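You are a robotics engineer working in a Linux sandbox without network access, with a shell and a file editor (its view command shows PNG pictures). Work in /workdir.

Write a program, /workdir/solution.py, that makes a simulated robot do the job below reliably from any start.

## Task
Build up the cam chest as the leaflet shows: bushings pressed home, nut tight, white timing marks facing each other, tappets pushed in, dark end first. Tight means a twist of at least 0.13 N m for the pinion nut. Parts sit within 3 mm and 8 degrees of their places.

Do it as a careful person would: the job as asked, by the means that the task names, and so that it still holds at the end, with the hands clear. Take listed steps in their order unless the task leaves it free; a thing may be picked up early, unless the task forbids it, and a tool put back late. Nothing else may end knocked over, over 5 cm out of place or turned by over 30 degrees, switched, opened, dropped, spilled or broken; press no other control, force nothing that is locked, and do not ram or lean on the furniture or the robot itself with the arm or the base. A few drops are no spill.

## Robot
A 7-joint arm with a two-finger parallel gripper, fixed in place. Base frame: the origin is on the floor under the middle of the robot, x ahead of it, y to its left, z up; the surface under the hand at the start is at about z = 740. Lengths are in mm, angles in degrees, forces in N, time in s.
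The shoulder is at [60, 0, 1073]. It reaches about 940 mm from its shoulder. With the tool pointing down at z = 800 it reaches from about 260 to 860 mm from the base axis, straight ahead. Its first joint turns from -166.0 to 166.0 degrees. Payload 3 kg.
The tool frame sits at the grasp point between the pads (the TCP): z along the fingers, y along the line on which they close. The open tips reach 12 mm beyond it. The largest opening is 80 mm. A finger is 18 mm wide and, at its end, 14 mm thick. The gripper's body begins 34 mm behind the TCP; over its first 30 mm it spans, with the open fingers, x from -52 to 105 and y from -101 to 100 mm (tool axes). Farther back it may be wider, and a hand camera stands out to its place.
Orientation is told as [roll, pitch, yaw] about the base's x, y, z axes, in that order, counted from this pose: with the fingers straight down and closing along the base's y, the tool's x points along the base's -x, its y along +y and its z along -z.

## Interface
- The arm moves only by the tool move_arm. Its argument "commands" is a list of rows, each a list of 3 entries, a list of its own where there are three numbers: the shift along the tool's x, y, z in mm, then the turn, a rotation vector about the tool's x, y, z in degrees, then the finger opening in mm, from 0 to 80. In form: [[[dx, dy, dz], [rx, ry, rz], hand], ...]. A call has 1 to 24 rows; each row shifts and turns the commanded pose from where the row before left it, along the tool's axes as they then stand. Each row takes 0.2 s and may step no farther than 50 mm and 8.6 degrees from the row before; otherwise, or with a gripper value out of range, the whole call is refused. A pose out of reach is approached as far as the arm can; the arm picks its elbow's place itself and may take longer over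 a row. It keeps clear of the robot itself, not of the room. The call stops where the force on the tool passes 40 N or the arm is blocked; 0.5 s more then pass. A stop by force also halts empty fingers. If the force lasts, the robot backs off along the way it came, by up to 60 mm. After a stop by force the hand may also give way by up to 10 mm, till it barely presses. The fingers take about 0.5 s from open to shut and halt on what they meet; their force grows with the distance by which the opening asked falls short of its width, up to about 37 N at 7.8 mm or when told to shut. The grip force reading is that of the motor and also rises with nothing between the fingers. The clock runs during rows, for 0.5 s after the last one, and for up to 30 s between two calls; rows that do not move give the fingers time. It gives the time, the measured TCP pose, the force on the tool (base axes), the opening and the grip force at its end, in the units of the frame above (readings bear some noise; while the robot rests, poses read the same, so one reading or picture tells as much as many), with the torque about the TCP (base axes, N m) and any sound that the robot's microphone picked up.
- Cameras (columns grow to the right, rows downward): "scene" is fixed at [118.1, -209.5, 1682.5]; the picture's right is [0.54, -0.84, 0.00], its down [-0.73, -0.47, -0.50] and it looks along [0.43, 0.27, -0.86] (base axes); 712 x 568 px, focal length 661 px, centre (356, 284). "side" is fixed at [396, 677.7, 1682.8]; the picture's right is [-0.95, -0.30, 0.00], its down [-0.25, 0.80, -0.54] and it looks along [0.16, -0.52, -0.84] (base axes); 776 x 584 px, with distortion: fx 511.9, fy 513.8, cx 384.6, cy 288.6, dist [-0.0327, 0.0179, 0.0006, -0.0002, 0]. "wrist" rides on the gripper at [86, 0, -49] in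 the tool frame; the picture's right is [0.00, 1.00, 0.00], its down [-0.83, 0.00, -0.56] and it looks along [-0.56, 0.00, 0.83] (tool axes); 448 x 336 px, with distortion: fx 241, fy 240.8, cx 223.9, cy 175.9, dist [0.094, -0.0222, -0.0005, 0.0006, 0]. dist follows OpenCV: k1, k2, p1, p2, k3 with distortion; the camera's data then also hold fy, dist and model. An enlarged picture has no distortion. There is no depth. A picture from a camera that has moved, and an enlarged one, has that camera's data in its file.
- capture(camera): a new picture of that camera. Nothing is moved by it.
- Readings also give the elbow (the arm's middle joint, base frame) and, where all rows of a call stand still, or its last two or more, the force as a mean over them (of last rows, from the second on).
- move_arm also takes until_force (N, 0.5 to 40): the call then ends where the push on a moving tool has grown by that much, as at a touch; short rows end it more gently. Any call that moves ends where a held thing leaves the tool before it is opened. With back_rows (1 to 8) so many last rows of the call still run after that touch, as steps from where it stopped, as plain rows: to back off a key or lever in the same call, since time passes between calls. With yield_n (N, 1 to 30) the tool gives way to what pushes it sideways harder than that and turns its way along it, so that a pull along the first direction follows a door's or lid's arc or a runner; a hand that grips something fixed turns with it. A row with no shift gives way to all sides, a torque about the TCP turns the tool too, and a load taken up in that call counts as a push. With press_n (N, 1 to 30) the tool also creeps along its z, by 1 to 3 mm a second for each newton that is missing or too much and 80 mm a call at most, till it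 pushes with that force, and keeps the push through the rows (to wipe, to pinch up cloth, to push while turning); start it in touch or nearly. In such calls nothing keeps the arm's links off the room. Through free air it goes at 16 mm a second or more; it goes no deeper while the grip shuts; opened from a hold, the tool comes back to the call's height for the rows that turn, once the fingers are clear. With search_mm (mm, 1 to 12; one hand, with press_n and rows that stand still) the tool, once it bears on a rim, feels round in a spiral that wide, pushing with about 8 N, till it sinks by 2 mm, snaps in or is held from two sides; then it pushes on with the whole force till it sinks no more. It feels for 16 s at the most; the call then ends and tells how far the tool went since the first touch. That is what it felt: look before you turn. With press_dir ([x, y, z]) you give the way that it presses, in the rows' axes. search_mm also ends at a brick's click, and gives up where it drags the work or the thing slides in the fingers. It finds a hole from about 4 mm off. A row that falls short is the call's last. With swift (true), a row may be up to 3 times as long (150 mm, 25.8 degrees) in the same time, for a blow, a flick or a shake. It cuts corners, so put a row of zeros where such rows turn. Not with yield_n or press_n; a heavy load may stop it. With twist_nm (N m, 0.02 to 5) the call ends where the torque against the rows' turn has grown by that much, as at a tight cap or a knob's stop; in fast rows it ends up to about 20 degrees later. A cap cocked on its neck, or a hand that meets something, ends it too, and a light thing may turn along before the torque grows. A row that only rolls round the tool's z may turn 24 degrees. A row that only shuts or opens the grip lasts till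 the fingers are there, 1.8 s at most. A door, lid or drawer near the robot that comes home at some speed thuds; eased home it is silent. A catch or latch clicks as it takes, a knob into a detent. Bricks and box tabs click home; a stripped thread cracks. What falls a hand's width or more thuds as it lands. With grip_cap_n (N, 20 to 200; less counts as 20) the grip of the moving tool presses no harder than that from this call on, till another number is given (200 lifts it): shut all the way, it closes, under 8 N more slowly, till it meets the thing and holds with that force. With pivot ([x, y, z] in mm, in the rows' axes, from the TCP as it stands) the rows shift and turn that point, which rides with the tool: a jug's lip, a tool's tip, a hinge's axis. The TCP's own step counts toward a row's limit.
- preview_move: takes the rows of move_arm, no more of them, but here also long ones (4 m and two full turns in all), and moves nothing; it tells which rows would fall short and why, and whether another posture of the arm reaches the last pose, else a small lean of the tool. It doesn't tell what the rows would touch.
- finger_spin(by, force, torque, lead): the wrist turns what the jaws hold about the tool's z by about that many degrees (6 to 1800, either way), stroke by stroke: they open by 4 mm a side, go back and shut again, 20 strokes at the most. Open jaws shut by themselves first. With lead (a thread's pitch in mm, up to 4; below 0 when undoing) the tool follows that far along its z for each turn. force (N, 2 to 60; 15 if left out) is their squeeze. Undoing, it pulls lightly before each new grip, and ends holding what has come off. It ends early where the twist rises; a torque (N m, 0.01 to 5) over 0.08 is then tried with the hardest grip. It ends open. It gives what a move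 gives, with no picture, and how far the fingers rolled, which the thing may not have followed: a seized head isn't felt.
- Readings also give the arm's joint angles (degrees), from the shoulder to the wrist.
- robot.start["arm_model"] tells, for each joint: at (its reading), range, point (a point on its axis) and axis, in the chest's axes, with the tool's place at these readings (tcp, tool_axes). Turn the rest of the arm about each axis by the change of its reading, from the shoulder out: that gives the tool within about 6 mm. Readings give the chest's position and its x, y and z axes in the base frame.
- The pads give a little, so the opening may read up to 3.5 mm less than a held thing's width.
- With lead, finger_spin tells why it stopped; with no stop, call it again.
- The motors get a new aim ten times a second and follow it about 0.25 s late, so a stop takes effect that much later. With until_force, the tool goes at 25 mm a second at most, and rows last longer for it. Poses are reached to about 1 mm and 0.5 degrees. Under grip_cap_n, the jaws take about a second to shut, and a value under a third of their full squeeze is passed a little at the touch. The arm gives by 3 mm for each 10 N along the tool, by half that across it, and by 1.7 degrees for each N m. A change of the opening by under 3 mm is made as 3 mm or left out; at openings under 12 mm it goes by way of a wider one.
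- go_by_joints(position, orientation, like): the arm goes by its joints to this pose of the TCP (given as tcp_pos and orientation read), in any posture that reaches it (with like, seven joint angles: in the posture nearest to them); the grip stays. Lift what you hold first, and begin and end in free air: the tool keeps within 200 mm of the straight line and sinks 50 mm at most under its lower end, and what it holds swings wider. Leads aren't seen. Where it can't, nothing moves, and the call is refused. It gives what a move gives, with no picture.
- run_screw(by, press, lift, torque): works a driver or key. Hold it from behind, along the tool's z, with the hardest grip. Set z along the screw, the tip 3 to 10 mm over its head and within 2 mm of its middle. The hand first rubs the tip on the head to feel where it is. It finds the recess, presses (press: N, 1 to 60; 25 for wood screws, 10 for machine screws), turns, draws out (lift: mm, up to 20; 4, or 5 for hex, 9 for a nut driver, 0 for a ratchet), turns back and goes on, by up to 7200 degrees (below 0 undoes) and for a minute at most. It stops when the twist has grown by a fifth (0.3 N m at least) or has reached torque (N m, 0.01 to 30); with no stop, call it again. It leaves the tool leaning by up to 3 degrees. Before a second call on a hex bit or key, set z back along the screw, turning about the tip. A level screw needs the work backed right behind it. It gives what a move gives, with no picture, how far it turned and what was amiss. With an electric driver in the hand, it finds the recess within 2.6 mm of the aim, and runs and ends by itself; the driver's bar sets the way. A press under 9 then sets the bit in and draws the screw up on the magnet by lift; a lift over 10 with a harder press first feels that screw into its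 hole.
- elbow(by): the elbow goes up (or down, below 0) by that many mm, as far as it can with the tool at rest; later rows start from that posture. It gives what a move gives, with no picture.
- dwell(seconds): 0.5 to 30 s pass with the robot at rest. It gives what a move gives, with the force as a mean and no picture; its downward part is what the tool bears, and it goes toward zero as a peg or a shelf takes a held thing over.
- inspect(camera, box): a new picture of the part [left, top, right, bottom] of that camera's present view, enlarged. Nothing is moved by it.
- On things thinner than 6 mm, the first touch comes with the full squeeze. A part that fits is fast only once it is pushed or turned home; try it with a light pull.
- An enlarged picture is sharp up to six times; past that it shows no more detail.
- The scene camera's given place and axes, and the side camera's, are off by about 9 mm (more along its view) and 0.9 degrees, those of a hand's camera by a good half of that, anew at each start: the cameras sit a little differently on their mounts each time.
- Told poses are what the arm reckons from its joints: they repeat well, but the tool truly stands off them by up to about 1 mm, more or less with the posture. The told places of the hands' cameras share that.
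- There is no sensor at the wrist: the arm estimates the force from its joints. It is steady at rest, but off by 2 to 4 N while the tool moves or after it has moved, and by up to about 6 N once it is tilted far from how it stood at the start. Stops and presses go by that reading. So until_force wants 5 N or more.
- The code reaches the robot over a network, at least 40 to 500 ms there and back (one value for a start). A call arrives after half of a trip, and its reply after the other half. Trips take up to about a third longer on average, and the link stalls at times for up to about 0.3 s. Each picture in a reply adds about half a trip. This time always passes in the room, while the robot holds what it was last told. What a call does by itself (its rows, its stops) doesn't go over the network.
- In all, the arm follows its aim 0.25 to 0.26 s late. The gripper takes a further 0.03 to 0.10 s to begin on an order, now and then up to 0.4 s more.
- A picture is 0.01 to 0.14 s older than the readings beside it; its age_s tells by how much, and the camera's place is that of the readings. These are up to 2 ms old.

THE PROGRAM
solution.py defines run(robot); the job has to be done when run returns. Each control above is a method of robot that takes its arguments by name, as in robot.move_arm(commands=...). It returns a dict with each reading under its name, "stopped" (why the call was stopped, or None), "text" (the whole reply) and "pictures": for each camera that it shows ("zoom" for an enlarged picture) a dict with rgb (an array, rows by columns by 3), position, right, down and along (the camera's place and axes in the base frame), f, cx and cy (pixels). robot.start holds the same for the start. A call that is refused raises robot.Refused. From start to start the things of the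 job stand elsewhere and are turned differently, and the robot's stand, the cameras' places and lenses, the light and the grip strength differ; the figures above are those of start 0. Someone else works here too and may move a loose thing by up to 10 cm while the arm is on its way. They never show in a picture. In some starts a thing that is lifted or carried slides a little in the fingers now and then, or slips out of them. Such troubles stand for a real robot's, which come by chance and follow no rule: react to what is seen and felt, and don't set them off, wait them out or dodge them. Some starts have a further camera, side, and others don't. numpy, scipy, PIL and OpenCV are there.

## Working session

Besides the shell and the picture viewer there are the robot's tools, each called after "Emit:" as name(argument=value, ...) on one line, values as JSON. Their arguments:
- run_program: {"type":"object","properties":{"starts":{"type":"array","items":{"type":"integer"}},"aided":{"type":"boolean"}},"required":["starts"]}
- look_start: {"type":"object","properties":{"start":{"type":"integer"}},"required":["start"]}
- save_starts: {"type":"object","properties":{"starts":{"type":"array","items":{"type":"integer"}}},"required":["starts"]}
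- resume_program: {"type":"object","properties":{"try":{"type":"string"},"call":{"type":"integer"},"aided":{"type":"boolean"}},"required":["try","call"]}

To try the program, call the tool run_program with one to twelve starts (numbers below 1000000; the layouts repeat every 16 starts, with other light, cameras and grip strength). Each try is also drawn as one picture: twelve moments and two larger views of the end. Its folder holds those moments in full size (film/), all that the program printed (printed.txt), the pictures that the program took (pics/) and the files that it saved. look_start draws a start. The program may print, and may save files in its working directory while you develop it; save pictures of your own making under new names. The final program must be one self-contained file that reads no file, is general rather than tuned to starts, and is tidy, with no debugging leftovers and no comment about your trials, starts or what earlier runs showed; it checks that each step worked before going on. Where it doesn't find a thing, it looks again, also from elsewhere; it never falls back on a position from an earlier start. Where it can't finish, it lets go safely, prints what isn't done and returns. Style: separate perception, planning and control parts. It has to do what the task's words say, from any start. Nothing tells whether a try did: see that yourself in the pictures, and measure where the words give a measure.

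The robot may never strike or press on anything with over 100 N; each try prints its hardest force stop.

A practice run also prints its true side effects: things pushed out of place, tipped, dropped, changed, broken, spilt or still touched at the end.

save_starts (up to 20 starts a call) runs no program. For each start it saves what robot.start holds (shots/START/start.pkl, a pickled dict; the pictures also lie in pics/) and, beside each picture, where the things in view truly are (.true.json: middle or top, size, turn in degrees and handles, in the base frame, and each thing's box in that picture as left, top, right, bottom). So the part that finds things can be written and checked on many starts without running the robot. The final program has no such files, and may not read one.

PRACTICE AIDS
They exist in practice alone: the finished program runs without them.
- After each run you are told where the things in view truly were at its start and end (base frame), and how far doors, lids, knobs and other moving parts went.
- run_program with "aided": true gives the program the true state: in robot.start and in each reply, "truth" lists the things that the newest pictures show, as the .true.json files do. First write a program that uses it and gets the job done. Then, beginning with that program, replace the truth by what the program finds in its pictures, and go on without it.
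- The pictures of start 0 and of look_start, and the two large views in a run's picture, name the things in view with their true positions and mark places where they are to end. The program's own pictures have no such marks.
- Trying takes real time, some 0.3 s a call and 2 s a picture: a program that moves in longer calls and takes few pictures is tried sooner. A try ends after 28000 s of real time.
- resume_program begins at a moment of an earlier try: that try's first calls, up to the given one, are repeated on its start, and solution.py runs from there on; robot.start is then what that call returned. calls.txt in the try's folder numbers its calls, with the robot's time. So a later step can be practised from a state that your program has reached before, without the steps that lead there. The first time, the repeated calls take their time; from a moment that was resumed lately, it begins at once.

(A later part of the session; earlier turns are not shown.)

```bash
cd /workdir && ls && ls dev && cat build.sh && wc -l src/* && sed -n 1,40p src/a_geometry.py && cat dev/dbg.py && cat dev/drop.py
```

```text
build.sh
dev
pics
runs
shots
solution.py
src
start0
a.py
ba.pkl
bak
base0.py
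cal.pkl
cases.pkl
ctl0.py
dbg.py
dr.sh
drop.py
e.py
ed.py
go_on.py
lg.sh
lib.py
lint.py
logpics.py
m1.py
m10.py
m2.py
m3.py
m4.py
m5.py
m6.py
m7.py
m8.py
m9.py
meas.py
mont.py
mosaic.py
moves0.pkl
moves1.pkl
moves10.pkl
moves11.pkl
moves12.pkl
moves13.pkl
moves14.pkl
moves15.pkl
moves2.pkl
moves3.pkl
moves4.pkl
moves5.pkl
moves6.pkl
moves7.pkl
moves8.pkl
moves9.pkl
oldmoves
par5.pkl
prof.py
replay.py
scene0.pkl
scene1.pkl
scene10.pkl
scene11.pkl
scene12.pkl
scene13.pkl
scene14.pkl
scene15.pkl
scene2.pkl
scene3.pkl
scene4.pkl
scene5.pkl
scene6.pkl
scene7.pkl
scene8.pkl
scene9.pkl
show.py
sum.sh
surveys
t1.py
t10.py
t11.py
t12.py
t13.py
t14.py
t15.py
t16.py
t17.py
t18.py
t19.py
t2.py
t20.py
t21.py
t22.py
t23.py
t24.py
t25.py
t26.py
t27.py
t28.py
t29.py
t3.py
t30.py
t31.py
t32.py
t33.py
t34.py
t35.py
t36.py
t37.py
t38.py
t39.py
t4.py
t40.py
t41.py
t42.py
t43.py
t44.py
t45.py
t46.py
t47.py
t48.py
t49.py
t5.py
t50.py
t51.py
t52.py
t53.py
t54.py
t55.py
t56.py
t57.py
t58.py
t59.py
t6.py
t60.py
t61.py
t62.py
t63.py
t64.py
t65.py
t66.py
t67.py
t68.py
t7.py
t8.py
t9.py
two.sh
v1.py
v2.py
v3.py
v4.py
v5.py
v6.py
v7.py
why.py
x0.py
x_1.py
x_2004.py
x_keys.py
x_lean.py
x_res.py
x_shim.py
x_spin.py
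x_survey.py
#!/bin/bash
# build.sh [dev files...]  -> solution.py
cd /workdir; cat src/[a-f]_*.py "$@" > solution.py; python3 -m py_compile solution.py; rm -rf __pycache__
   177 src/a_geometry.py
   356 src/b_drawings.py
   721 src/c_perception.py
   567 src/d_planning.py
   514 src/e_control.py
    80 src/f_job.py
  2415 total
"""Builds up the cam chest: bushings, worm, pinion, nut, cam gears, shims and tappets.

The file has five parts: geometry, the drawings of the parts, perception, planning and control;
the job at its end puts them together. Lengths are in mm, angles in degrees, forces in N.
"""
import itertools
from contextlib import suppress
from dataclasses import dataclass, field, replace
from functools import cache, cached_property, lru_cache

import cv2
import numpy as np
from scipy import ndimage
from scipy.optimize import least_squares
from scipy.spatial.transform import Rotation

# ======================================================================================
# Geometry
# ======================================================================================

EX, EY, EZ = np.eye(3)
DOWN = np.diag([-1.0, 1.0, -1.0])
DEGREES = np.arange(360.0)


def vec(*values):
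    return np.array(values, float)


def norm(v):
    return np.sqrt(np.einsum("...i,...i", v, v))


def unit(v):
    v = np.asarray(v, float)
    return v / np.maximum(norm(v), 1e-12)[..., None]


def wrap(angle, period=360.0):
    return (angle + period / 2) % period - period / 2


# ---- dev wrapper ----
import sys, pickle, time, traceback, os
np.set_printoptions(suppress=True, precision=2, linewidth=170)
_LOG=[]; _N=[0,0]; _S={}
def _wrap(cls,name,fn):
    old=getattr(cls,name); setattr(cls,name,lambda *a,**k: fn(old,*a,**k))
def _call(old,s,control,aim=None,**k):
    if time.time()-_S.setdefault('t0',time.time())>_S.get('cap',5400): raise RuntimeError('dev time cap')
    try: ok=old(s,control,aim,**k)
    except Refusal as e: print('REFUSED',e,s.joints.round(),np.round(k.get('like',0))); raise
    r=s.reading; _N[0]+=1
    extra={a:b for a,b in k.items() if a not in('commands','position','orientation','like')}
    who='/'.join(f.name for f in traceback.extract_stack()[-9:-2] if f.name not in('<lambda>','<genexpr>','follow','line','run','do_step','carry_out','manages','finish','see_home','<listcomp>','jump','swing_to','ever_wider','reaches') and not f.name.startswith('_'))
    more=[f'{a}={b}'[:(45 if 'as much as was' in str(b) else 400)] for a,b in r.items() if a not in _S['keys'] and not a.startswith(('joints allow','mean force'))]
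    print('    #%d %.0fs'%(_N[0],r['clock']),who,list(extra.values()) or '',s.pose.p,'e',aim and (s.pose.p-aim.p).round(1),'F',r['contact_force'],'op',r['opening'],r['finger_force'],*more,r['text'].replace('\n','; ') if control=='finger_spin' else '', r['stopped'] if r['stopped'] and not more else '')
    return ok
_wrap(Arm,'call',_call)
def _zoom(old,s,*a):
    v=old(s,*a); _N[0]+=1; v.n=len(_LOG)
    _LOG.append(dict(jpg=cv2.imencode('.png',v.rgb)[1],told=(v.told.p,v.told.R),f=v.f,centre=v.centre,p=s.pose.p,R=s.pose.R,opening=s.opening,q=s.joints,call=_N[0])); return v
_wrap(Arm,'zoom',_zoom)
def _ov(tag,v,things):
    im=cv2.resize(v.rgb,None,fx=1.5,fy=1.5,interpolation=cv2.INTER_CUBIC)
    for t,col in zip(things,((0,255,255),(255,0,255))):
        for u,w in ((v.trace(t.kind,t.pose)[1]+.5)*1.5-.5).round().astype(int): im[w:w+2,u:u+2]=col
    cv2.putText(im,'%d %s %.2f'%(v.n,tag,things[0].support),(5,22),0,.7,(255,255,255),2); os.makedirs('ov',exist_ok=True); cv2.imwrite('ov/%03d_%s.jpg'%(v.n,tag),im[...,::-1])
_EV=[]
def _th(t): return (t.kind.name,t.pose.p,t.pose.R,t.support)
def _sc(s): return dict(chest=(s.chest.pose.p,s.chest.pose.R),fix=[_th(t) for t in s.fixtures],loose=[_th(t) for t in s.loose],fitted=[_th(t) for t in s.fitted])
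def _refit(old,s,part,views):
    r=old(s,part,views); print('  refit',part.kind.name,[v.n for v in views],'d',r.middle-part.middle,turn_of(r.pose.R@part.pose.R.T).round(1),'sup %.2f'%r.support); _ov('refit',views[-1],[r])
    _EV.append(dict(ev='refit',views=[v.n for v in views],part=_th(part),scene=_sc(s))); return r
_wrap(Scene,'refit',_refit)
_FITS=[]
_fp=fit_pose
def fit_pose(*a,**k):
    r=_fp(*a,**k); _FITS.append(r); del _FITS[:-200]; return r
_PARTS=[]
_fpa=fit_part
def fit_part(*a,**k):
    r=_fpa(*a,**k); _PARTS.append(r); del _PARTS[:-200]; return r
_sih=sight_in_hand
def sight_in_hand(kind,hold,c,view,screens):
    _FITS.clear(); r=_sih(kind,hold,c,view,screens); T=view.tool.inverse(); _FITS.extend([(view.tool@hold,-1)]*6*(not _FITS)); b=max(_FITS[5:],key=lambda f:f[1])
    d=lambda h:'%s %s'%((h@c-hold@c).round(1),turn_of(h.R@hold.R.T).round(1))
    print('  inhand',kind.name,view.n,'at',(r@c).round(1),'d',d(r),'sup %.2f'%max(f[1] for f in _FITS[:5]),'| free',d(T@b[0]),'%.2f'%b[1],len(_FITS)); _ov('hand',view,[Thing(kind,view.tool@r,b[1])])
    _EV.append(dict(ev='hand',views=[view.n],part=_th(Thing(kind,hold)),contact=c,scene=_sc(_S['scene']))); return r
def _home(old,s,part,way,views):
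    _PARTS.clear(); r=old(s,part,way,views); b=max(_PARTS,key=lambda f:f.support); b=(b.pose,b.support)
    print('  HOME',bool(Step('',part.kind,part.pose,0).is_home(r)),part.kind.name,[v.n for v in views],part.pose.local(b[0].p),turn_of(part.pose.R.T@b[0].R).round(1),'%.2f'%b[1])
    if views: _ov('home',views[-1],[Thing(part.kind,*b)])
    _EV.append(dict(ev='home',views=[v.n for v in views],part=_th(part),scene=_sc(s))); return r
_wrap(Scene,'lined_up',_home)
def _finit(old,s,scene,views,place=None,radius=0): old(s,scene,views,place,radius); s.args=(place,radius)
_wrap(Finder,'__init__',_finit)
def _d(sc,p): return '%s(%d,%d,%d t%d %.2f)'%(p.kind.name[:4],*sc.chest.pose.local(p.middle),angle_between(p.pose.axis,EZ),p.support)
def _stock(old,s):
    _EV.append(dict(ev='stock',args=s.args,views=[v.n for v in s.views],scene=_sc(s.scene)))
    n=len(s.scene.loose); t=time.process_time(); r=old(s); print('  stock',[v.n for v in s.views][:1],len(s.views),'r%d'%s.args[1],'%.0fs'%(time.process_time()-t),*[_d(s.scene,p) for p in s.scene.loose[n:]],'| doubt',*[_d(s.scene,p) for p in r if s.scene.missing(p.kind)][:4]); return r
_wrap(Finder,'take_stock',_stock)
def _plan(old,s,step):
    _EV.append(dict(ev='plan',call=_N[0],scene=_sc(s.scene))); t=time.process_time(); m=old(s,step); _S['scene']=s.scene
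    print('  plan',m and _d(s.scene,m.part),'%.0fs'%(time.process_time()-t),'lee%d'%s.leeway,('DRAG',int(angle_between(m.tool.axis,-EZ)),(m.way[-1]@s.scene.chest.pose.R).round()) if isinstance(m,Drag) else m and (m.part.kind.name,'picktilt %d'%angle_between((m.part.pose@m.hold.inverse()).axis,-EZ),'lean %d'%round(heading(m.hold.axis[[2,0]]*(-1,1))),'bite %.1f'%(12-(m.hold@m.grip.point)[2])+' END'*m.grip.endwise+(' h%d skew%d as%d'%(m.grip.height,m.grip.skew,m.grip.aside))*(m.grip is not GRIPS[m.part.kind][0]),'final' if m.final else ('stage',s.scene.chest.pose.local(m.target.p).round(),m.tilt))); return m
_wrap(Planner,'plan',_plan)
_cal=calibrate
def calibrate(c,p,v,rig):
    p,s=_cal(c,p,v,rig); print('  cal',p.p,'yaw %.2f sup %.2f'%(p.yaw,s),rig.mount.p,turn_of(rig.mount.R),rig.offsets); return p,s
_do=do_step
def do_step(step,*a):
    print('STEP',step.name,'cpu %.0f'%time.process_time()); return _do(step,*a)
def _init(old,s,*a): old(s,*a); _S['arm']=s
_wrap(Arm,'__init__',_init)
_run=run
def run(robot):
    real=sys.stdout; sys.stdout=open('out.txt','w',buffering=1); _S['keys']=set(robot.start)|{'truth'}; t=time.time()
    try: _run(robot); print('FINISHED')
    except Exception: traceback.print_exc(file=sys.stdout)
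    a=_S['arm']; print('real %.0f cpu %.0f clock %.0f'%(time.time()-t,time.process_time(),a.reading['clock']))
    pickle.dump(dict(log=_LOG,ev=_EV,mount=(a.rig.mount.p,a.rig.mount.R),white=a.rig.white,offsets=a.rig.offsets,told=(a.rig.told_camera.p,a.rig.told_camera.R)),open('log.pkl','wb')); sys.stdout=real


# ---- dev drop harness ----
import os
_RNG=np.random.default_rng(int(os.getcwd().split('start')[-1].split('_')[0])); _DROP={'mode':None}; _FAILED=set()
_P={'bushing':.45,'worm':.6,'pinion':.9,'nut':.5,'gear':.7,'shim':.7,'tappet':.1}
_carry0,_do0=Fitter.carry,do_step
def _let(f,way):
    a=f.arm; w=min(80,a.opening+7)
    a.call('move_arm',commands=[[(way@a.aim.R).tolist(),[0,0,0],w]]*2); a.asked_opening=w; a.set_opening(0)
    print('DROP',f.move.part.kind.name,f.scene.chest.pose.local(f.held.middle).round()); _DROP['mode']=None
    raise Mishap('dropped')
def _carry(s,goal):
    if _DROP['mode']:
        a=s.arm; tool=goal.raised(25)@s.hold.inverse(); load=[s.hold@x.skin(10) for x in s.move.part.kind.solids]
        first,last,*_=s.planner.low_way(a.joints,a.aim,tool,round(a.opening),load)
        if _DROP['mode']=='rise': a.line(a.aim.towards(first,min(1,_RNG.random()*1.6))); _let(s,2*EZ)
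        a.line(first); r=s.planner.route(a.joints,last,round(a.opening),load)
        if r:
            u=_RNG.random()*.85; q=a.joints+(r[0][1]-a.joints)*(3*u*u-2*u**3); way=unit((r[0][0].p-a.pose.p)*(1,1,0))*80*u*(1-u)
            a.jump(s.planner.kinematics.forward(q)[0],q); _let(s,way+3*EZ*(u<1))
    return _carry0(s,goal)
Fitter.carry=_carry
def do_step(step,scout,fitter):
    chain=step.name.split()[0] if ' ' in step.name else 'shaft'
    if chain in _FAILED: return print('SKIP',step.name)
    _DROP['mode']=_RNG.choice(['rise','transit'],p=[.4,.6]) if _RNG.random()<_P[step.kind.name.split()[-1]] else None
    try: _do0(step,scout,fitter)
    except Mishap as m:
        print('GAVE UP',step.name,m); _FAILED.add(chain); NEEDED[step.kind]-=scout.scene.missing(step.kind)
```

```bash
cd /workdir && cat src/f_job.py
```

```text
# ======================================================================================
# The job
# ======================================================================================

BENCH_GUESS = 740.0
MOVES_PER_STEP = 24


def see_home(step, finished, scout, fitter):
    """Whether a step's part is home. One that is only partly in is driven on, or else counted as loose again."""
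    seen = scout.part_in(step)
    finished = finished or step.kind not in fitter.FINISHES
    for _ in range(3):
        if seen and step.kind in fitter.FINISHES and not (finished and step.is_home(seen)):
            finished = fitter.manages(fitter.finish, step)
            seen = scout.part_in(step)
    if finished and step.is_home(seen):
        return True
    if seen and step.kind in (NUT, TAPPET):
        raise Mishap(f"the {step.name} is stuck")
    if seen:
        scout.scene.loose.append(seen)
    return False


def plan_afresh(step, scout):
    """A move for a step, after a new look at all the parts that could serve for it."""
    scene, kind = scout.scene, step.kind
    for part in scene.loose_ones(kind):
        scene.forget(part)
        scout.search(kind, part.middle)
    if scene.missing(kind):
        scout.search(kind, step.home.p + 40 * EZ)
    if move := scout.planner.plan(step):
        return move
    raise Mishap(f"no {kind.name} can be {'reached' if scene.loose_ones(kind) else 'found'}")


def make_move(step, scout, fitter):
    """Makes one move for a step, and sees what has come of it."""
    scene, planner = scout.scene, scout.planner
    move = planner.plan(step) or plan_afresh(step, scout)
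    missing = scene.missing(move.part.kind)
    scene.forget(move.part)
    finished = fitter.manages(fitter.carry_out, step, move)
    planner.tried.append(move.tool)
    if move.final and norm((fitter.place - step.home.p)[:2]) < 90 and see_home(step, finished, scout, fitter):
        scene.fitted.append(Thing(step.kind, step.home))
        planner.forget_failures()
    elif scene.missing(move.part.kind) > missing:
        scout.search(move.part.kind, fitter.place)


def open_steps(scene):
    """The steps whose parts aren't in, in their order."""
    return [step for step in leaflet_steps(scene.chest.pose)
            if all(norm(part.pose.p - step.home.p) > 1 for part in scene.fitted)]


def build_up(scout, fitter):
    moves = Counter()
    while step := first(open_steps(scout.scene)):
        if moves[step.name] == MOVES_PER_STEP:
            raise Mishap(f"the {step.name} has been tried too often")
        moves[step.name] += 1
        make_move(step, scout, fitter)


def run(robot):
    kinematics, scene = Kinematics(robot.start), Scene(guess_chest(robot.start["pictures"]["scene"], BENCH_GUESS))
    arm, planner = Arm(robot, Rig(kinematics)), Planner(kinematics, scene)
    scout, fitter = Scout(arm, planner), Fitter(arm, planner)
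    try:
        scout.survey()
        build_up(scout, fitter)
        print("The cam chest is built up.")
    except Mishap as mishap:
        print(f"Stopped, as {mishap}. Not done: {', '.join(step.name for step in open_steps(scene))}.")
```

```bash
cd /workdir && cat src/d_planning.py
```

```text
# ======================================================================================
# Planning
# ======================================================================================

@dataclass(frozen=True)
class Grip:
    """How a sort of part is taken: across its axis at some height on it, or else by its two ends.

    Bites: how far the tips may reach past that point, best first. Leans: the angles between hand and axis with which
    it can be fitted. Sides: the headings that it offers, if not all. Slack: the tilt from which it rights itself when
    it is put down. Play: how much wider the jaws open. Skew: how far they are out of square with it till they shut.
    Aside: how far it is off the middle of the pads.
    """

    height: float
    width: float
    bites: tuple
    leans: tuple = (0,)
    sides: tuple = ()
    slack: float = 0.0
    play: float = 8.0
    endwise: bool = False
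    skew: float = 0.0
    aside: float = 0.0

    @property
    def opening(self):
        return self.width + self.play

    @property
    def point(self):
        return self.height * EZ

    def tool_on(self, part, side, lean, bite):
        """The tool's pose for this grip. A leaning hand takes a low part with its lower corner."""
        R = part.pose.R @ yawed(side) @ turn(self.skew * EX) @ turn(lean * (EX if self.endwise else EY)) @ DOWN
        height = (part.pose.R @ self.point)[2] - part.kind.lowest(part.pose.R)
        aside = self.aside or -np.clip(10 * R[2, 0] / height, -1, 1) * (9 - 0.75 * height) * (height < 8)
        return Pose(part.pose @ self.point - R @ (aside, 0, FINGER_TIP - bite), R)

    def makeshift(self, skew, aside):
        """A narrower version of the grip, for getting a part out of a tight spot."""
        return replace(self, skew=skew, aside=aside, play=5 + abs(skew) / 3, bites=(7, 4, 2, 0.5, -0.4))

    def clamped(self, hold):
        """A part's pose in the tool's frame once the pads have centred it and squared it up."""
        contact, squared = hold @ self.point, unit(hold.axis * ((0, 1, 0) if self.endwise else (1, 0, 1)))
        return hold.turned(swing(hold.axis, squared), contact).shifted(-contact * EY)


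GRIPS = {
    BUSHING: [Grip(15.6, 24.8, (9, 6, 4, 2.5, 0.5), slack=26), Grip(10, 19.5, (6, 2), slack=15, endwise=True)],
    WORM: [Grip(23, 25, (6, 4), slack=15), Grip(15.5, 30.5, (6, 2), slack=15, endwise=True)],
    PINION: [Grip(5, 30.5, (3.3, 2, 0.7), sides=tuple(80 + np.arange(22) * 180 / 11), slack=20),
             Grip(5, 9.5, (6, 2), slack=15, endwise=True)],
    NUT: [Grip(5.5, 16.6, (3.7, 2.5, 1), sides=tuple(range(0, 360, 15)), slack=20),
          Grip(5.5, 10.5, (5, 2), slack=15, endwise=True)],
    SHIM: [Grip(1.5, 25.3, (4, 0.5, -0.3), sides=tuple(range(0, 360, 10)), slack=25, play=6.7)],
    TAPPET: [Grip(37.5, 18.5, (9.7, 8, 5.5), leans=(90, -90)), Grip(18, 18.5, (8, 4)), Grip(58, 18.5, (8, 4))],
    **dict.fromkeys(GEARS.values(), [Grip(63, 15.5, (9.5, 7, 5), leans=(0, 20, -20, 30, -30, 40, -40)),
                                     Grip(7, 14, (7, 4)), Grip(45, 56, (9, 5))]),
}
MAKESHIFTS = [(0, 0), (0, 6), (0, -6), (12, 0), (-12, 0), (24, 0), (-24, 0)]


@dataclass
class Move:
    """Take a part with the tool at some pose and bring it to a target: its place, or a rest with some tilt."""

    part: Thing
    grip: Grip
    tool: Pose
    target: Pose = None
    tilt: float = None

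    @property
    def hold(self):
        return self.tool.inverse() @ self.part.pose

    @property
    def bite(self):
        return FINGER_TIP - (self.hold @ self.grip.point)[2]

    @property
    def standoff(self):
        """The pose from which the fingers go in over the part. They stay clear of it on their way down to there."""
        own, fingers = Obstacles(self.part.solids), finger_points(self.grip.opening)
        for back in (28, 36, 44):
            pose = self.tool.shifted(-back * self.tool.axis)
            if all(own.distances(pose.raised(up) @ fingers).min() > 7 for up in (0, 8, 16)):
                break
        return pose

    @property
    def final(self):
        return self.tilt is None


@dataclass
class Drag:
    """Press on a part with the tool at some pose and slide it along a way, given as shifts from its place."""

    part: Thing
    tool: Pose
    way: np.ndarray
    final = False


def first(options):
    """The first option that isn't None, if any."""
    return next(filter(None, options), None)


def cheapest(options):
    """The possible ones of some (cost, option) pairs, cheapest first."""
    return sorted((option for option in options if option[0] < np.inf), key=lambda option: option[0])


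@cache
def finger_points(opening):
    return np.vstack([box.skin(4) for box in finger_boxes(opening)])


PAD_POINTS = Box((-8, 0, -6), (8, 0, FINGER_TIP - 1)).skin(2)
BODY_POINTS = np.vstack([box.skin(spacing) for box, spacing in zip(HAND_BODY, (8, 16, 10, 14, 11))])


def eye_at(eye, yaw, pitch):
    """The tool's pose that puts the hand camera at that place."""
    R = yawed(yaw) @ turn(pitch * EY) @ DOWN
    return Pose(eye - R @ USUAL_CAMERA.p, R)


def looking_at(point, distance, yaw, pitch):
    pose = eye_at(point, yaw, pitch)
    return pose.shifted(-distance * pose.R @ USUAL_CAMERA.axis)


class Planner:
    """Chooses holds, places to put things down and routes that keep the hand and the arm clear of the scene.

    `tried` holds the tool's poses in a step's earlier moves, `blocked` those that the fingers couldn't get to.
    Leeway: the room round the hand. Rub: the share of its size by which a dragged part may brush against things.
    """

    HOVER, TOLERANCES = 200, ((6, 0.08), (3, 0.22))

    def __init__(self, kinematics, scene):
        self.kinematics, self.scene = kinematics, scene
        self.tried, self.blocked = [], []
        self.leeway, self.rub = self.TOLERANCES[0]

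    def forget_failures(self):
        self.tried, self.blocked = [], []

    def hover(self, tool, height=HOVER):
        """That pose lifted to a height over the bench; by default to where a held part clears all that is on it."""
        return tool.raised(max(0, self.scene.bench + height - tool.p[2]))

    def bearing(self, place):
        return heading(place - self.kinematics.shoulder)

    def lookouts(self):
        """High poses from which to look for the chest, beginning where it is thought to be."""
        first = self.bearing(self.scene.chest.pose.p)
        middle = vec(*self.kinematics.shoulder[:2], self.scene.bench + 380)
        return [eye_at(middle + out * level(first + aside), first + aside, 12)
                for out in (400, 330) for aside in (0, -25, 25, -50, 50)]

    def chest_stations(self):
        chest = self.scene.chest.pose
        return [looking_at(chest @ vec(10, 0, 60), distance, chest.yaw + yaw, pitch)
                for yaw, pitch, distance in ((0, 30, 300), (-80, 0, 240), (0, 0, 200),
                                             (90, 0, 240), (170, 0, 220), (160, 28, 300))]

    def survey_stations(self):
        """Poses that show the whole bench. For its far half the hand turns so that the camera is outermost."""
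        chest, stations = self.scene.chest.pose, []
        for far, places in ((True, (0, 170, 320, 460)), (False, (490, 340, 170, 0, -170, -340, -490)),
                            (True, (-460, -320, -170))):
            for eye in chest @ [(90 if far else -130, y, 340) for y in places]:
                bearing = self.bearing(eye)
                eye -= level(bearing) * max(0, norm((eye - self.kinematics.shoulder)[:2]) - (800 if far else 560))
                stations.append(eye_at(eye, bearing + 180, 30) if far else eye_at(eye, (bearing + chest.yaw) / 2, 24))
        return stations

    def nooks(self):
        """Places in the chest and on the trays where a lost part is easily overlooked."""
        return ([self.scene.chest.pose @ vec(20, y, 60) for y in (0, -90, 90)],
                [tray.pose @ vec(0, y, 25) for tray in self.scene.fixtures if tray.kind in TRAYS for y in (-50, 50)])

    def stations_round(self, place, distance):
        """Poses with a clear view of a place, each from a side as unlike the earlier ones as can be."""
        obstacles = Obstacles(self.scene.solids())
        screens = [solid for solid in self.scene.screens() if solid.distance(place) > 5]
        stations = [looking_at(place, distance + more, self.bearing(place) + yaw, pitch)
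                    for yaw in range(-90, 200, 30) for pitch, more in ((0, 30), (15, 0), (34, 0), (55, 30))]
        stations = [station for _, station in cheapest((self.cost(pose, 80, obstacles), pose) for pose in stations)
                    if not any(solid.hides(place[None], station @ USUAL_CAMERA.p)[0] for solid in screens)]
        sights = []

        def novelty(pose):
            return min([45] + [angle_between(pose.R @ USUAL_CAMERA.axis, sight) for sight in sights])

        while stations:
            station = max(stations, key=novelty)
            stations.remove(station)
            sights.append(station.R @ USUAL_CAMERA.axis)
            yield station

    def arm_gap(self, joints, obstacles):
        """The least room round the hand's neck, the wrist and the forearm."""
        tool, points, _ = self.kinematics.forward(joints)
        balls = np.vstack([tool @ np.outer((-130, -170, -215), EZ), np.linspace(points[4], points[3], 5)])
        room = np.minimum(obstacles.distances(balls).min(0), balls[:, 2] - self.scene.bench)
        return (room - (50, 52, 65, 95, 90, 80, 80, 90)).min()

    def can_rise(self, tool, above):
        """Whether the overhanging leaflet leaves room to go straight up from a pose to the posture above it."""
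        if not self.scene.cards():
            return True
        cards, top = Obstacles(self.scene.cards()), self.hover(tool)
        return (all((cards.gaps(tool.towards(top, share) @ BODY_POINTS) > 8 + 6 * share).all()
                    for share in (1, 0.75, 0.5, 0.25))
                and self.arm_gap(above, cards) > 2)

    def cost(self, tool, opening, obstacles, spare=0.0):
        """How awkward a pose of the hand is: infinite where it is out of reach, or hasn't that much room to spare."""
        if tool.axis[2] > -0.4 or self.kinematics.is_too_far(tool):
            return np.inf
        fingers, body = tool @ finger_points(opening), tool @ BODY_POINTS
        if fingers[:, 2].min() < self.scene.bench + 0.7 or body[:, 2].min() < self.scene.bench + 6:
            return np.inf
        finger_gaps = obstacles.gaps(fingers) - 1 - spare
        if (finger_gaps < 0).any() or ((body_gaps := obstacles.gaps(body) - self.leeway - spare) < 0).any():
            return np.inf
        above = self.kinematics.solve(self.hover(tool))
        joints = self.kinematics.solve(tool, above)
        margin = min(self.kinematics.margin(above), self.kinematics.margin(joints)) - 3
        if margin < 0 or (arm_gap := self.arm_gap(joints, obstacles)) < 0 or not self.can_rise(tool, above):
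            return np.inf
        tight = np.exp(-np.r_[finger_gaps / 3, body_gaps / 8, arm_gap / 20, margin / 10]).sum()
        return tight + angle_between(tool.axis, -EZ) / 30

    def repeat_cost(self, tool):
        """What counts against a pose with which a part has been tried before."""
        repeats = sum(norm(tool.p - tried.p) < 8 and norm(turn_of(tool.R.T @ tried.R)) < 14 for tried in self.tried)
        return 2 * repeats if repeats < 2 else np.inf

    def pick_cost(self, move, obstacles):
        """Like `cost`, but the way in and the shutting fingers have to be clear too.

        Each time that the fingers are blocked at a place, they are given more room there.
        """
        grip, tool = move.grip, move.tool
        cost = self.cost(tool, grip.opening, obstacles, 1.5 * sum(norm(tool.p - pose.p) < 30 for pose in self.blocked))
        if cost == np.inf or (obstacles.gaps(tool @ finger_points(grip.width)) < 0.2).any():
            return np.inf
        own, hand = Obstacles(move.part.solids), tool @ np.vstack([finger_points(grip.opening), BODY_POINTS])
        if any(own.distances(hand - back * tool.axis).min() < 1.2 for back in (0, 6, 14)):
            return np.inf
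        if any(own.distances(tool @ (PAD_POINTS + side * grip.width * EY)).min() > 0.8 for side in (0.5, -0.5)):
            return np.inf
        return cost + 0.2 * self.cost(move.standoff, grip.opening, obstacles) + self.repeat_cost(tool)

    def picks(self, part, grip, leans, obstacles, every_side=False):
        """The costs and ways to pick a part up with these leans, best first."""
        found = []
        for lean in leans:
            sides = [side for side in grip.sides or heading(part.pose.R[2]) + np.arange(0, 360, 10)
                     if grip.tool_on(part, side, lean, 0).axis[2] < -0.4]
            for rank, bite in enumerate(grip.bites):
                moves = [Move(part, grip, grip.tool_on(part, side, lean, bite)) for side in sides]
                extra = 1.5 * rank + abs(lean) / 60
                options = cheapest((self.pick_cost(move, obstacles) + extra, move) for move in moves)
                found += options if every_side else options[:1]
        return cheapest(found)

    def best_goal(self, step, hold, grip, obstacles, shortfalls=(0,)):
        """The best goal of a step for a part in this hold, as little short of it as need be, or None."""
        for shortfall in shortfalls:
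            goals = [goal.shifted(shortfall * goal.axis) for goal in step.goals]
            costs = (self.cost(goal.shifted(goal.axis) @ hold.inverse(), grip.opening, obstacles) for goal in goals)
            if options := cheapest(zip(costs, goals)):
                return options[0][1]
        return None

    def free_spots(self, obstacles, count=3):
        """Roomy places that are easy to reach, away from the bench's edges."""
        grid = np.array(list(itertools.product(range(-190, 151, 20), range(-330, 431, 20), [0])))
        spots = self.scene.chest.pose @ grid
        inland = np.minimum(grid[:, :2] - Scene.LOW, Scene.HIGH - grid[:, :2]).min(1)
        reach = norm((spots - self.kinematics.shoulder)[:, :2])
        room = obstacles.distances(spots + 10 * EZ).min(0)
        worth = room.clip(0, 75) + 0.5 * inland.clip(0, 170) - 0.3 * (np.abs(reach - 520) - 90).clip(0)
        found = []
        for _ in range(count):
            found.append(spots[worth.argmax()])
            worth[norm(spots - found[-1]) < 90] = -np.inf
        return found

    def put_downs(self, move, tilt, spots, obstacles):
        """The costs and ways to end a move on one of the spots, so that the part settles with that tilt."""
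        kind, grip, hold = move.part.kind, move.grip, move.hold
        pitches = sorted(range(-60, 61), key=abs)
        misses = [abs(angle_between(turn(pitch * EY) @ DOWN @ hold.axis, EZ) - tilt) for pitch in pitches]
        options = {first((pitch, miss) for pitch, miss in zip(pitches, misses) if miss <= 0.6 + share * grip.slack)
                   for share in (0, 0.4, 0.7, 1)} - {None}
        found = []
        for (pitch, miss), spot, yaw in itertools.product(options, spots, range(0, 360, 30)):
            R = yawed(yaw) @ turn(pitch * EY) @ DOWN @ hold.R
            target = Pose(spot - R @ kind.middle * (1, 1, 0) + (0.5 - kind.lowest(R)) * EZ, R)
            cost = self.cost(target @ hold.inverse(), grip.opening, obstacles) + miss / 12
            found.append((cost, replace(move, target=target, tilt=tilt)))
        return cheapest(found)

    def resting_place(self, move):
        """Where a part that can't be fitted after all is put: on a free spot, or else back where it was."""
        obstacles = Obstacles(self.scene.solids())
        spots = self.free_spots(obstacles)
        shifts = (shift for tilt in move.part.kind.tilts for _, shift in self.put_downs(move, tilt, spots, obstacles))
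        return next((shift.target for shift in shifts), move.part.pose.raised(0.5))

    def upright(self, place, opening, tool):
        """A clear pose at a place with the fingers straight down, turned as much like the tool as can be."""
        obstacles = Obstacles(self.scene.solids())
        yaws = sorted(range(-180, 180, 20), key=abs)
        poses = [Pose(place, yawed(yaw) @ swing(tool.axis, -EZ) @ tool.R) for yaw in yaws]
        return next((pose for pose in poses if self.cost(pose, opening, obstacles) < np.inf), poses[0])

    def fitting(self, part, step, obstacles):
        """A move that takes a part straight to its place in a step, or None."""
        grip = GRIPS[part.kind][0]
        for lean in grip.leans if step else ():
            for _, move in self.picks(part.ways_round()[0], grip, [lean], obstacles, every_side=len(step.spins) == 1):
                if goal := self.best_goal(step, move.hold, grip, obstacles):
                    return replace(move, target=goal)
        return None

    def way_out(self, part, obstacles):
        """The shortest way on which a part can slide to where it can be gripped, as shifts from its place, or None."""
        kind, skin = part.kind, np.vstack([solid.skin(4) for solid in part.solids])
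        tilt = min((*kind.rests, 180), key=lambda rest: abs(rest - angle_between(part.pose.axis, EZ)))
        lying, core = settled(kind, part.pose.raised(0.5), tilt), skin + self.rub * (part.middle - skin) + 1.5 * EZ
        core = np.vstack([part.middle + EZ, core[obstacles.distances(core).min(0) > 2]])
        ways, seen = [[(0, 0, 0)]], {(0, 0, 0)}
        for way in ways:
            (x, y, _), slid = way[-1], Thing(kind, lying.shifted(way[-1]))
            if (len(way) > 3 and (x + y) % 8 == 0 and obstacles.gaps(slid.pose @ part.pose.local(skin) + EZ, 1).all()
                    and self.picks(slid, GRIPS[kind][0], vec(0, 30, -30) - tilt, obstacles)):
                return np.array([*way[:-2:2], way[-1]], float)
            for shift in itertools.product((x, x - 4, x + 4), (y, y - 4, y + 4), [0]):
                if shift not in seen and len(way) < 40 and obstacles.gaps(core + shift, 1).all():
                    ways.append([*way, shift])
                seen.add(shift)
        return None

    def dragging(self, part, obstacles):
        """A move that slides a part as far along its way out as the hand can follow, or None.

        The hand's tilt, its yaw and the spot on which its lowest corner bears are drawn by lot and then improved.
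        """
        way, lot = self.way_out(part, obstacles), np.random.default_rng(0)
        if way is None:
            return None
        top = vec(*part.middle[:2], part.pose.p[2] - part.kind.lowest(-part.pose.R))

        def rated(choice):
            R = turn(55 * vec(*choice[:2], 0)) @ yawed(180 * choice[2]) @ DOWN
            tips, aside = finger_points(0) @ R.T, vec(*choice[3:], 0) / max(1, norm(choice[3:]))
            tool = Pose(top + part.kind.face[0] * aside - tips[tips[:, 2].argmin()], R)
            costs = (self.cost(tool.shifted(shift), 0, obstacles) for shift in way)
            costs = list(itertools.takewhile(np.isfinite, costs))
            cost = max(costs, default=np.inf) + 4 * norm(aside) + self.repeat_cost(tool) - 30 * len(costs) / len(way)
            return cost, choice, Drag(part, tool, way[:len(costs)])

        drawn = (option for option in map(rated, lot.uniform(-1, 1, (15000, 5))) if option[0] < np.inf)
        options = cheapest(itertools.islice(drawn, 20))
        for count in range(300 if options else 0):
            _, choice, _ = options[count % min(4, len(options))]
            options = cheapest([*options, rated(choice + lot.normal(0, (0.07, 0.07, 0.03, 0.2, 0.2)))])
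        return next((drag for _, _, drag in options if len(drag.way) > 1), None)

    def shifts(self, part, grip, tilts, obstacles):
        """Moves that take a part with that grip and put it on a free spot with one of these tilts, best first."""
        leans = (90, -90) if grip.endwise else range(-180, 180, 15 if grip.skew else 5)
        spots = self.free_spots(obstacles)
        picks = cheapest(pick for way in part.ways_round() for pick in self.picks(way, grip, leans, obstacles))
        for tilt in tilts:
            options = ([(cost + more, shift) for more, shift in self.put_downs(move, tilt, spots, obstacles)]
                       for cost, move in picks)
            yield from (move for _, move in cheapest(sum(itertools.islice(filter(None, options), 5), [])))

    def fetching(self, part, makeshifts, obstacles):
        """A move that brings a part to a free spot anyhow, or None."""
        grips = (grip.makeshift(skew, aside) for skew, aside in makeshifts for grip in GRIPS[part.kind])
        tilts = (angle_between(part.pose.axis, EZ), *part.kind.rests)
        return first(move for grip in grips for move in self.shifts(part, grip, tilts, obstacles))

    def staging(self, part, step, obstacles):
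        """A move that puts a part on a free spot, so that it is nearer to being fitted in a step, or None."""
        kind, grips = part.kind, GRIPS[part.kind]

        def standing_up(thing):
            return first(self.shifts(thing, grips[0], kind.rests[:1], obstacles))

        def laying_down(thing):
            moves = (itertools.islice(self.shifts(thing, grip, kind.rests[-1:], obstacles), 8) for grip in grips)
            for move in itertools.chain.from_iterable(moves):
                laid = Thing(kind, settled(kind, move.target, move.tilt))
                if step and self.fitting(laid, step, obstacles) or standing_up(laid):
                    return move
            return None

        topples = grips[0].slack == 0 and part.pose.axis[2] < 0.9
        ways = (laying_down, standing_up) if topples else (standing_up, laying_down)
        return first(way(part) for way in ways) or self.fetching(part, MAKESHIFTS[:1], obstacles)

    def moves(self, step):
        """Moves for a step, from the plainest to the most awkward, or None for each that is impossible.

        What has fallen into the chest comes first, even if parts that are fitted have to come out again for it.
        """
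        def all_but(*parts):
            return Obstacles(self.scene.solids(but=parts))

        def making_room(count):
            for part in parts:
                near = sorted(self.scene.loose, key=lambda other: norm(other.middle - part.middle))[1:4]
                for others in itertools.combinations(near, count):
                    if norm(others[-1].middle - part.middle) < 170 and self.staging(part, step, all_but(part, *others)):
                        yield from (self.staging(other, None, all_but(other)) for other in others)

        def freeing(part, *covers):
            return self.staging(part, None, all_but(part, *covers)) or self.dragging(part, all_but(part, *covers))

        def uncovering(part):
            covers = self.scene.covers(part)
            return self.staging(covers[0], None, all_but(covers[0])) if covers and freeing(part, *covers) else None

        fallen = list(filter(self.scene.is_in_chest, self.scene.loose))
        yield from (freeing(part) or uncovering(part) for part in fallen if part.kind is not step.kind)
        parts = [part for part in fallen if part.kind is step.kind] or self.scene.loose_ones(step.kind)
        parts.sort(key=lambda part: norm(part.middle - self.kinematics.shoulder))
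        yield from (self.fitting(part, step, all_but(part)) for part in parts)
        yield from (self.staging(part, step, all_but(part)) for part in parts)
        yield from making_room(1)
        yield from (self.dragging(part, all_but(part)) for part in parts)
        yield from map(uncovering, parts)
        yield from (self.fetching(part, MAKESHIFTS[1:], all_but(part)) for part in parts)
        yield from making_room(2)

    def plan(self, step):
        """The next move for a step, or None. As a last resort the hand passes closer and failed picks are repeated."""
        for tolerance in self.TOLERANCES:
            self.leeway, self.rub = tolerance
            if move := first(self.moves(step)):
                return move
            self.forget_failures()
        return None

    def is_clear(self, start, end, opening, load, obstacles, room=12):
        """Whether the joints can go straight from one posture to another, with that much room round the hand."""
        points = np.vstack([finger_points(opening)[::3], BODY_POINTS[::3], *load])
        way = norm(self.kinematics.forward(end)[0].p - self.kinematics.forward(start)[0].p)
        for joints in np.linspace(end, start, 2 + int(np.abs(end - start).max() / 8 + way / 20))[:-1]:
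            hand = self.kinematics.forward(joints)[0] @ points
            if ((obstacles.gaps(hand) < room).any() or hand[:, 2].min() < self.scene.bench + 45 + room
                    or self.arm_gap(joints, obstacles) < 0):
                return False
        return True

    def low_way(self, joints, start, goal, opening, load):
        """The lowest poses by way of which a load can be carried from over a start to over a goal.

        Where the leaflet is in the way, the hand first draws back from it.
        """
        obstacles, kinematics = Obstacles(self.scene.solids()), self.kinematics

        def way(outset, arrival, back):
            top = self.hover(start, outset)
            stops = [top.shifted(-back * self.scene.chest.pose.R[:, 0])] if back else []
            return [top, *stops, self.hover(goal, arrival)]

        def will_do(poses):
            postures = [kinematics.solve(poses[0], joints), *map(kinematics.solve, poses[1:])]
            return (min(map(kinematics.margin, postures)) > 1
                    and all(self.is_clear(a, b, opening, load, obstacles, 15) for a, b in itertools.pairwise(postures)))

        heights = range(80, self.HOVER, 15)
        for back, arrival in itertools.product((0, 70, 140), heights):
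            if will_do(way(arrival, arrival, back)):
                return next(filter(will_do, (way(outset, arrival, back) for outset in heights)))
        return way(self.HOVER, self.HOVER, 0)

    def route(self, joints, goal, opening, load=()):
        """Poses with their postures by way of which the arm gets to a goal, or None."""
        obstacles = Obstacles(self.scene.solids())

        def drawn_in(pose):
            out = (pose.p - self.kinematics.shoulder) * (1, 1, 0)
            place = pose.p - out + unit(out) * np.clip(norm(out), 400, 500)
            return Pose((*place[:2], self.scene.bench + 330), swing(pose.axis, -EZ) @ pose.R)

        here = self.kinematics.forward(joints)[0]
        for stops in ([], [drawn_in(goal)], [drawn_in(here)], [drawn_in(here), drawn_in(goal)],
                      [here.raised(150), drawn_in(goal)], [drawn_in(here), goal.raised(150)]):
            postures = [joints] + [self.kinematics.solve(pose) for pose in (*stops, goal)]
            if (all(self.kinematics.margin(posture) > 1 for posture in postures[1:])
                    and all(self.is_clear(a, b, opening, load, obstacles) for a, b in itertools.pairwise(postures))):
                return list(zip((*stops, goal), postures[1:]))
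        return None


def settled(kind, pose, tilt):
    """Where a part that is let go of just over the bench comes to rest with that tilt."""
    R = swing(pose.axis, yawed(heading(pose.axis)) @ turn(tilt * EY) @ EZ) @ pose.R
    return Pose(pose.p, R).raised(kind.lowest(pose.R) - 0.5 - kind.lowest(R))


@dataclass
class Step:
    """One part to be fitted: its home, how far it slides into it, and how far short of home it is let go of."""

    name: str
    kind: Kind
    home: Pose
    stroke: float
    short: float = 0.0
    spins: tuple = tuple(range(0, 360, 10))

    @property
    def goals(self):
        return [self.home @ Pose(self.short * EZ, yawed(spin)) for spin in self.spins]

    def mouth(self, goal):
        """The pose just outside the part's place from which it slides to a goal."""
        return goal.shifted((self.stroke - self.short + 3) * goal.axis)

    def is_home(self, part):
        """Whether a part that is lined up with its place is all the way in, and turned rightly if it has marks."""
        return (part is not None and -4 < self.home.local(part.pose.p)[2] < 2.5
                and (not self.kind.marks or norm(turn_of(self.home.R.T @ part.pose.R)) < 7))


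def leaflet_steps(chest):
    """The job in the leaflet's order, for a chest at that pose."""
    def over(place, height):
        return chest @ Pose(place + height * EZ)

    seats, shaft = Chest.SEATS, Chest.SHAFT
    guide = Pose((-10.6, 0, Chest.GUIDE_HEIGHT), turn(-90 * EY))
    return [*(Step(f"{name} bushing", BUSHING, over(seat.p, 28.6), 11.4, short=0.8) for name, seat in seats.items()),
            Step("worm", WORM, over(shaft, 40), 55),
            Step("pinion", PINION, over(shaft, 71), 24, spins=(0,)),
            Step("nut", NUT, over(shaft, 81), 14, short=8.5),
            *(Step(gear.name, gear, over(seats[name].p, 31), 17.6, spins=(0,)) for name, gear in GEARS.items()),
            *(Step(f"{name} shim", SHIM, over(seat.p, 81), 22.5, short=5) for name, seat in seats.items()),
            *(Step(f"{name} tappet", TAPPET, chest @ seat @ guide, 50, short=25) for name, seat in seats.items())]


NUT_LEAD, NUT_TORQUE = 1.25, 0.2
NUDGES = [Pose(aside * level(way), yawed(spin)) for aside, way, spin in (
    (0, 0, 0), (0, 0, 4), (0, 0, -4), (0.8, 0, 0), (0.8, 180, 0), (0.8, 90, 2), (0.8, 270, -2), (0, 0, 8), (0, 0, -8),
    *((1.6, way, 0) for way in range(30, 360, 60)))]
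```

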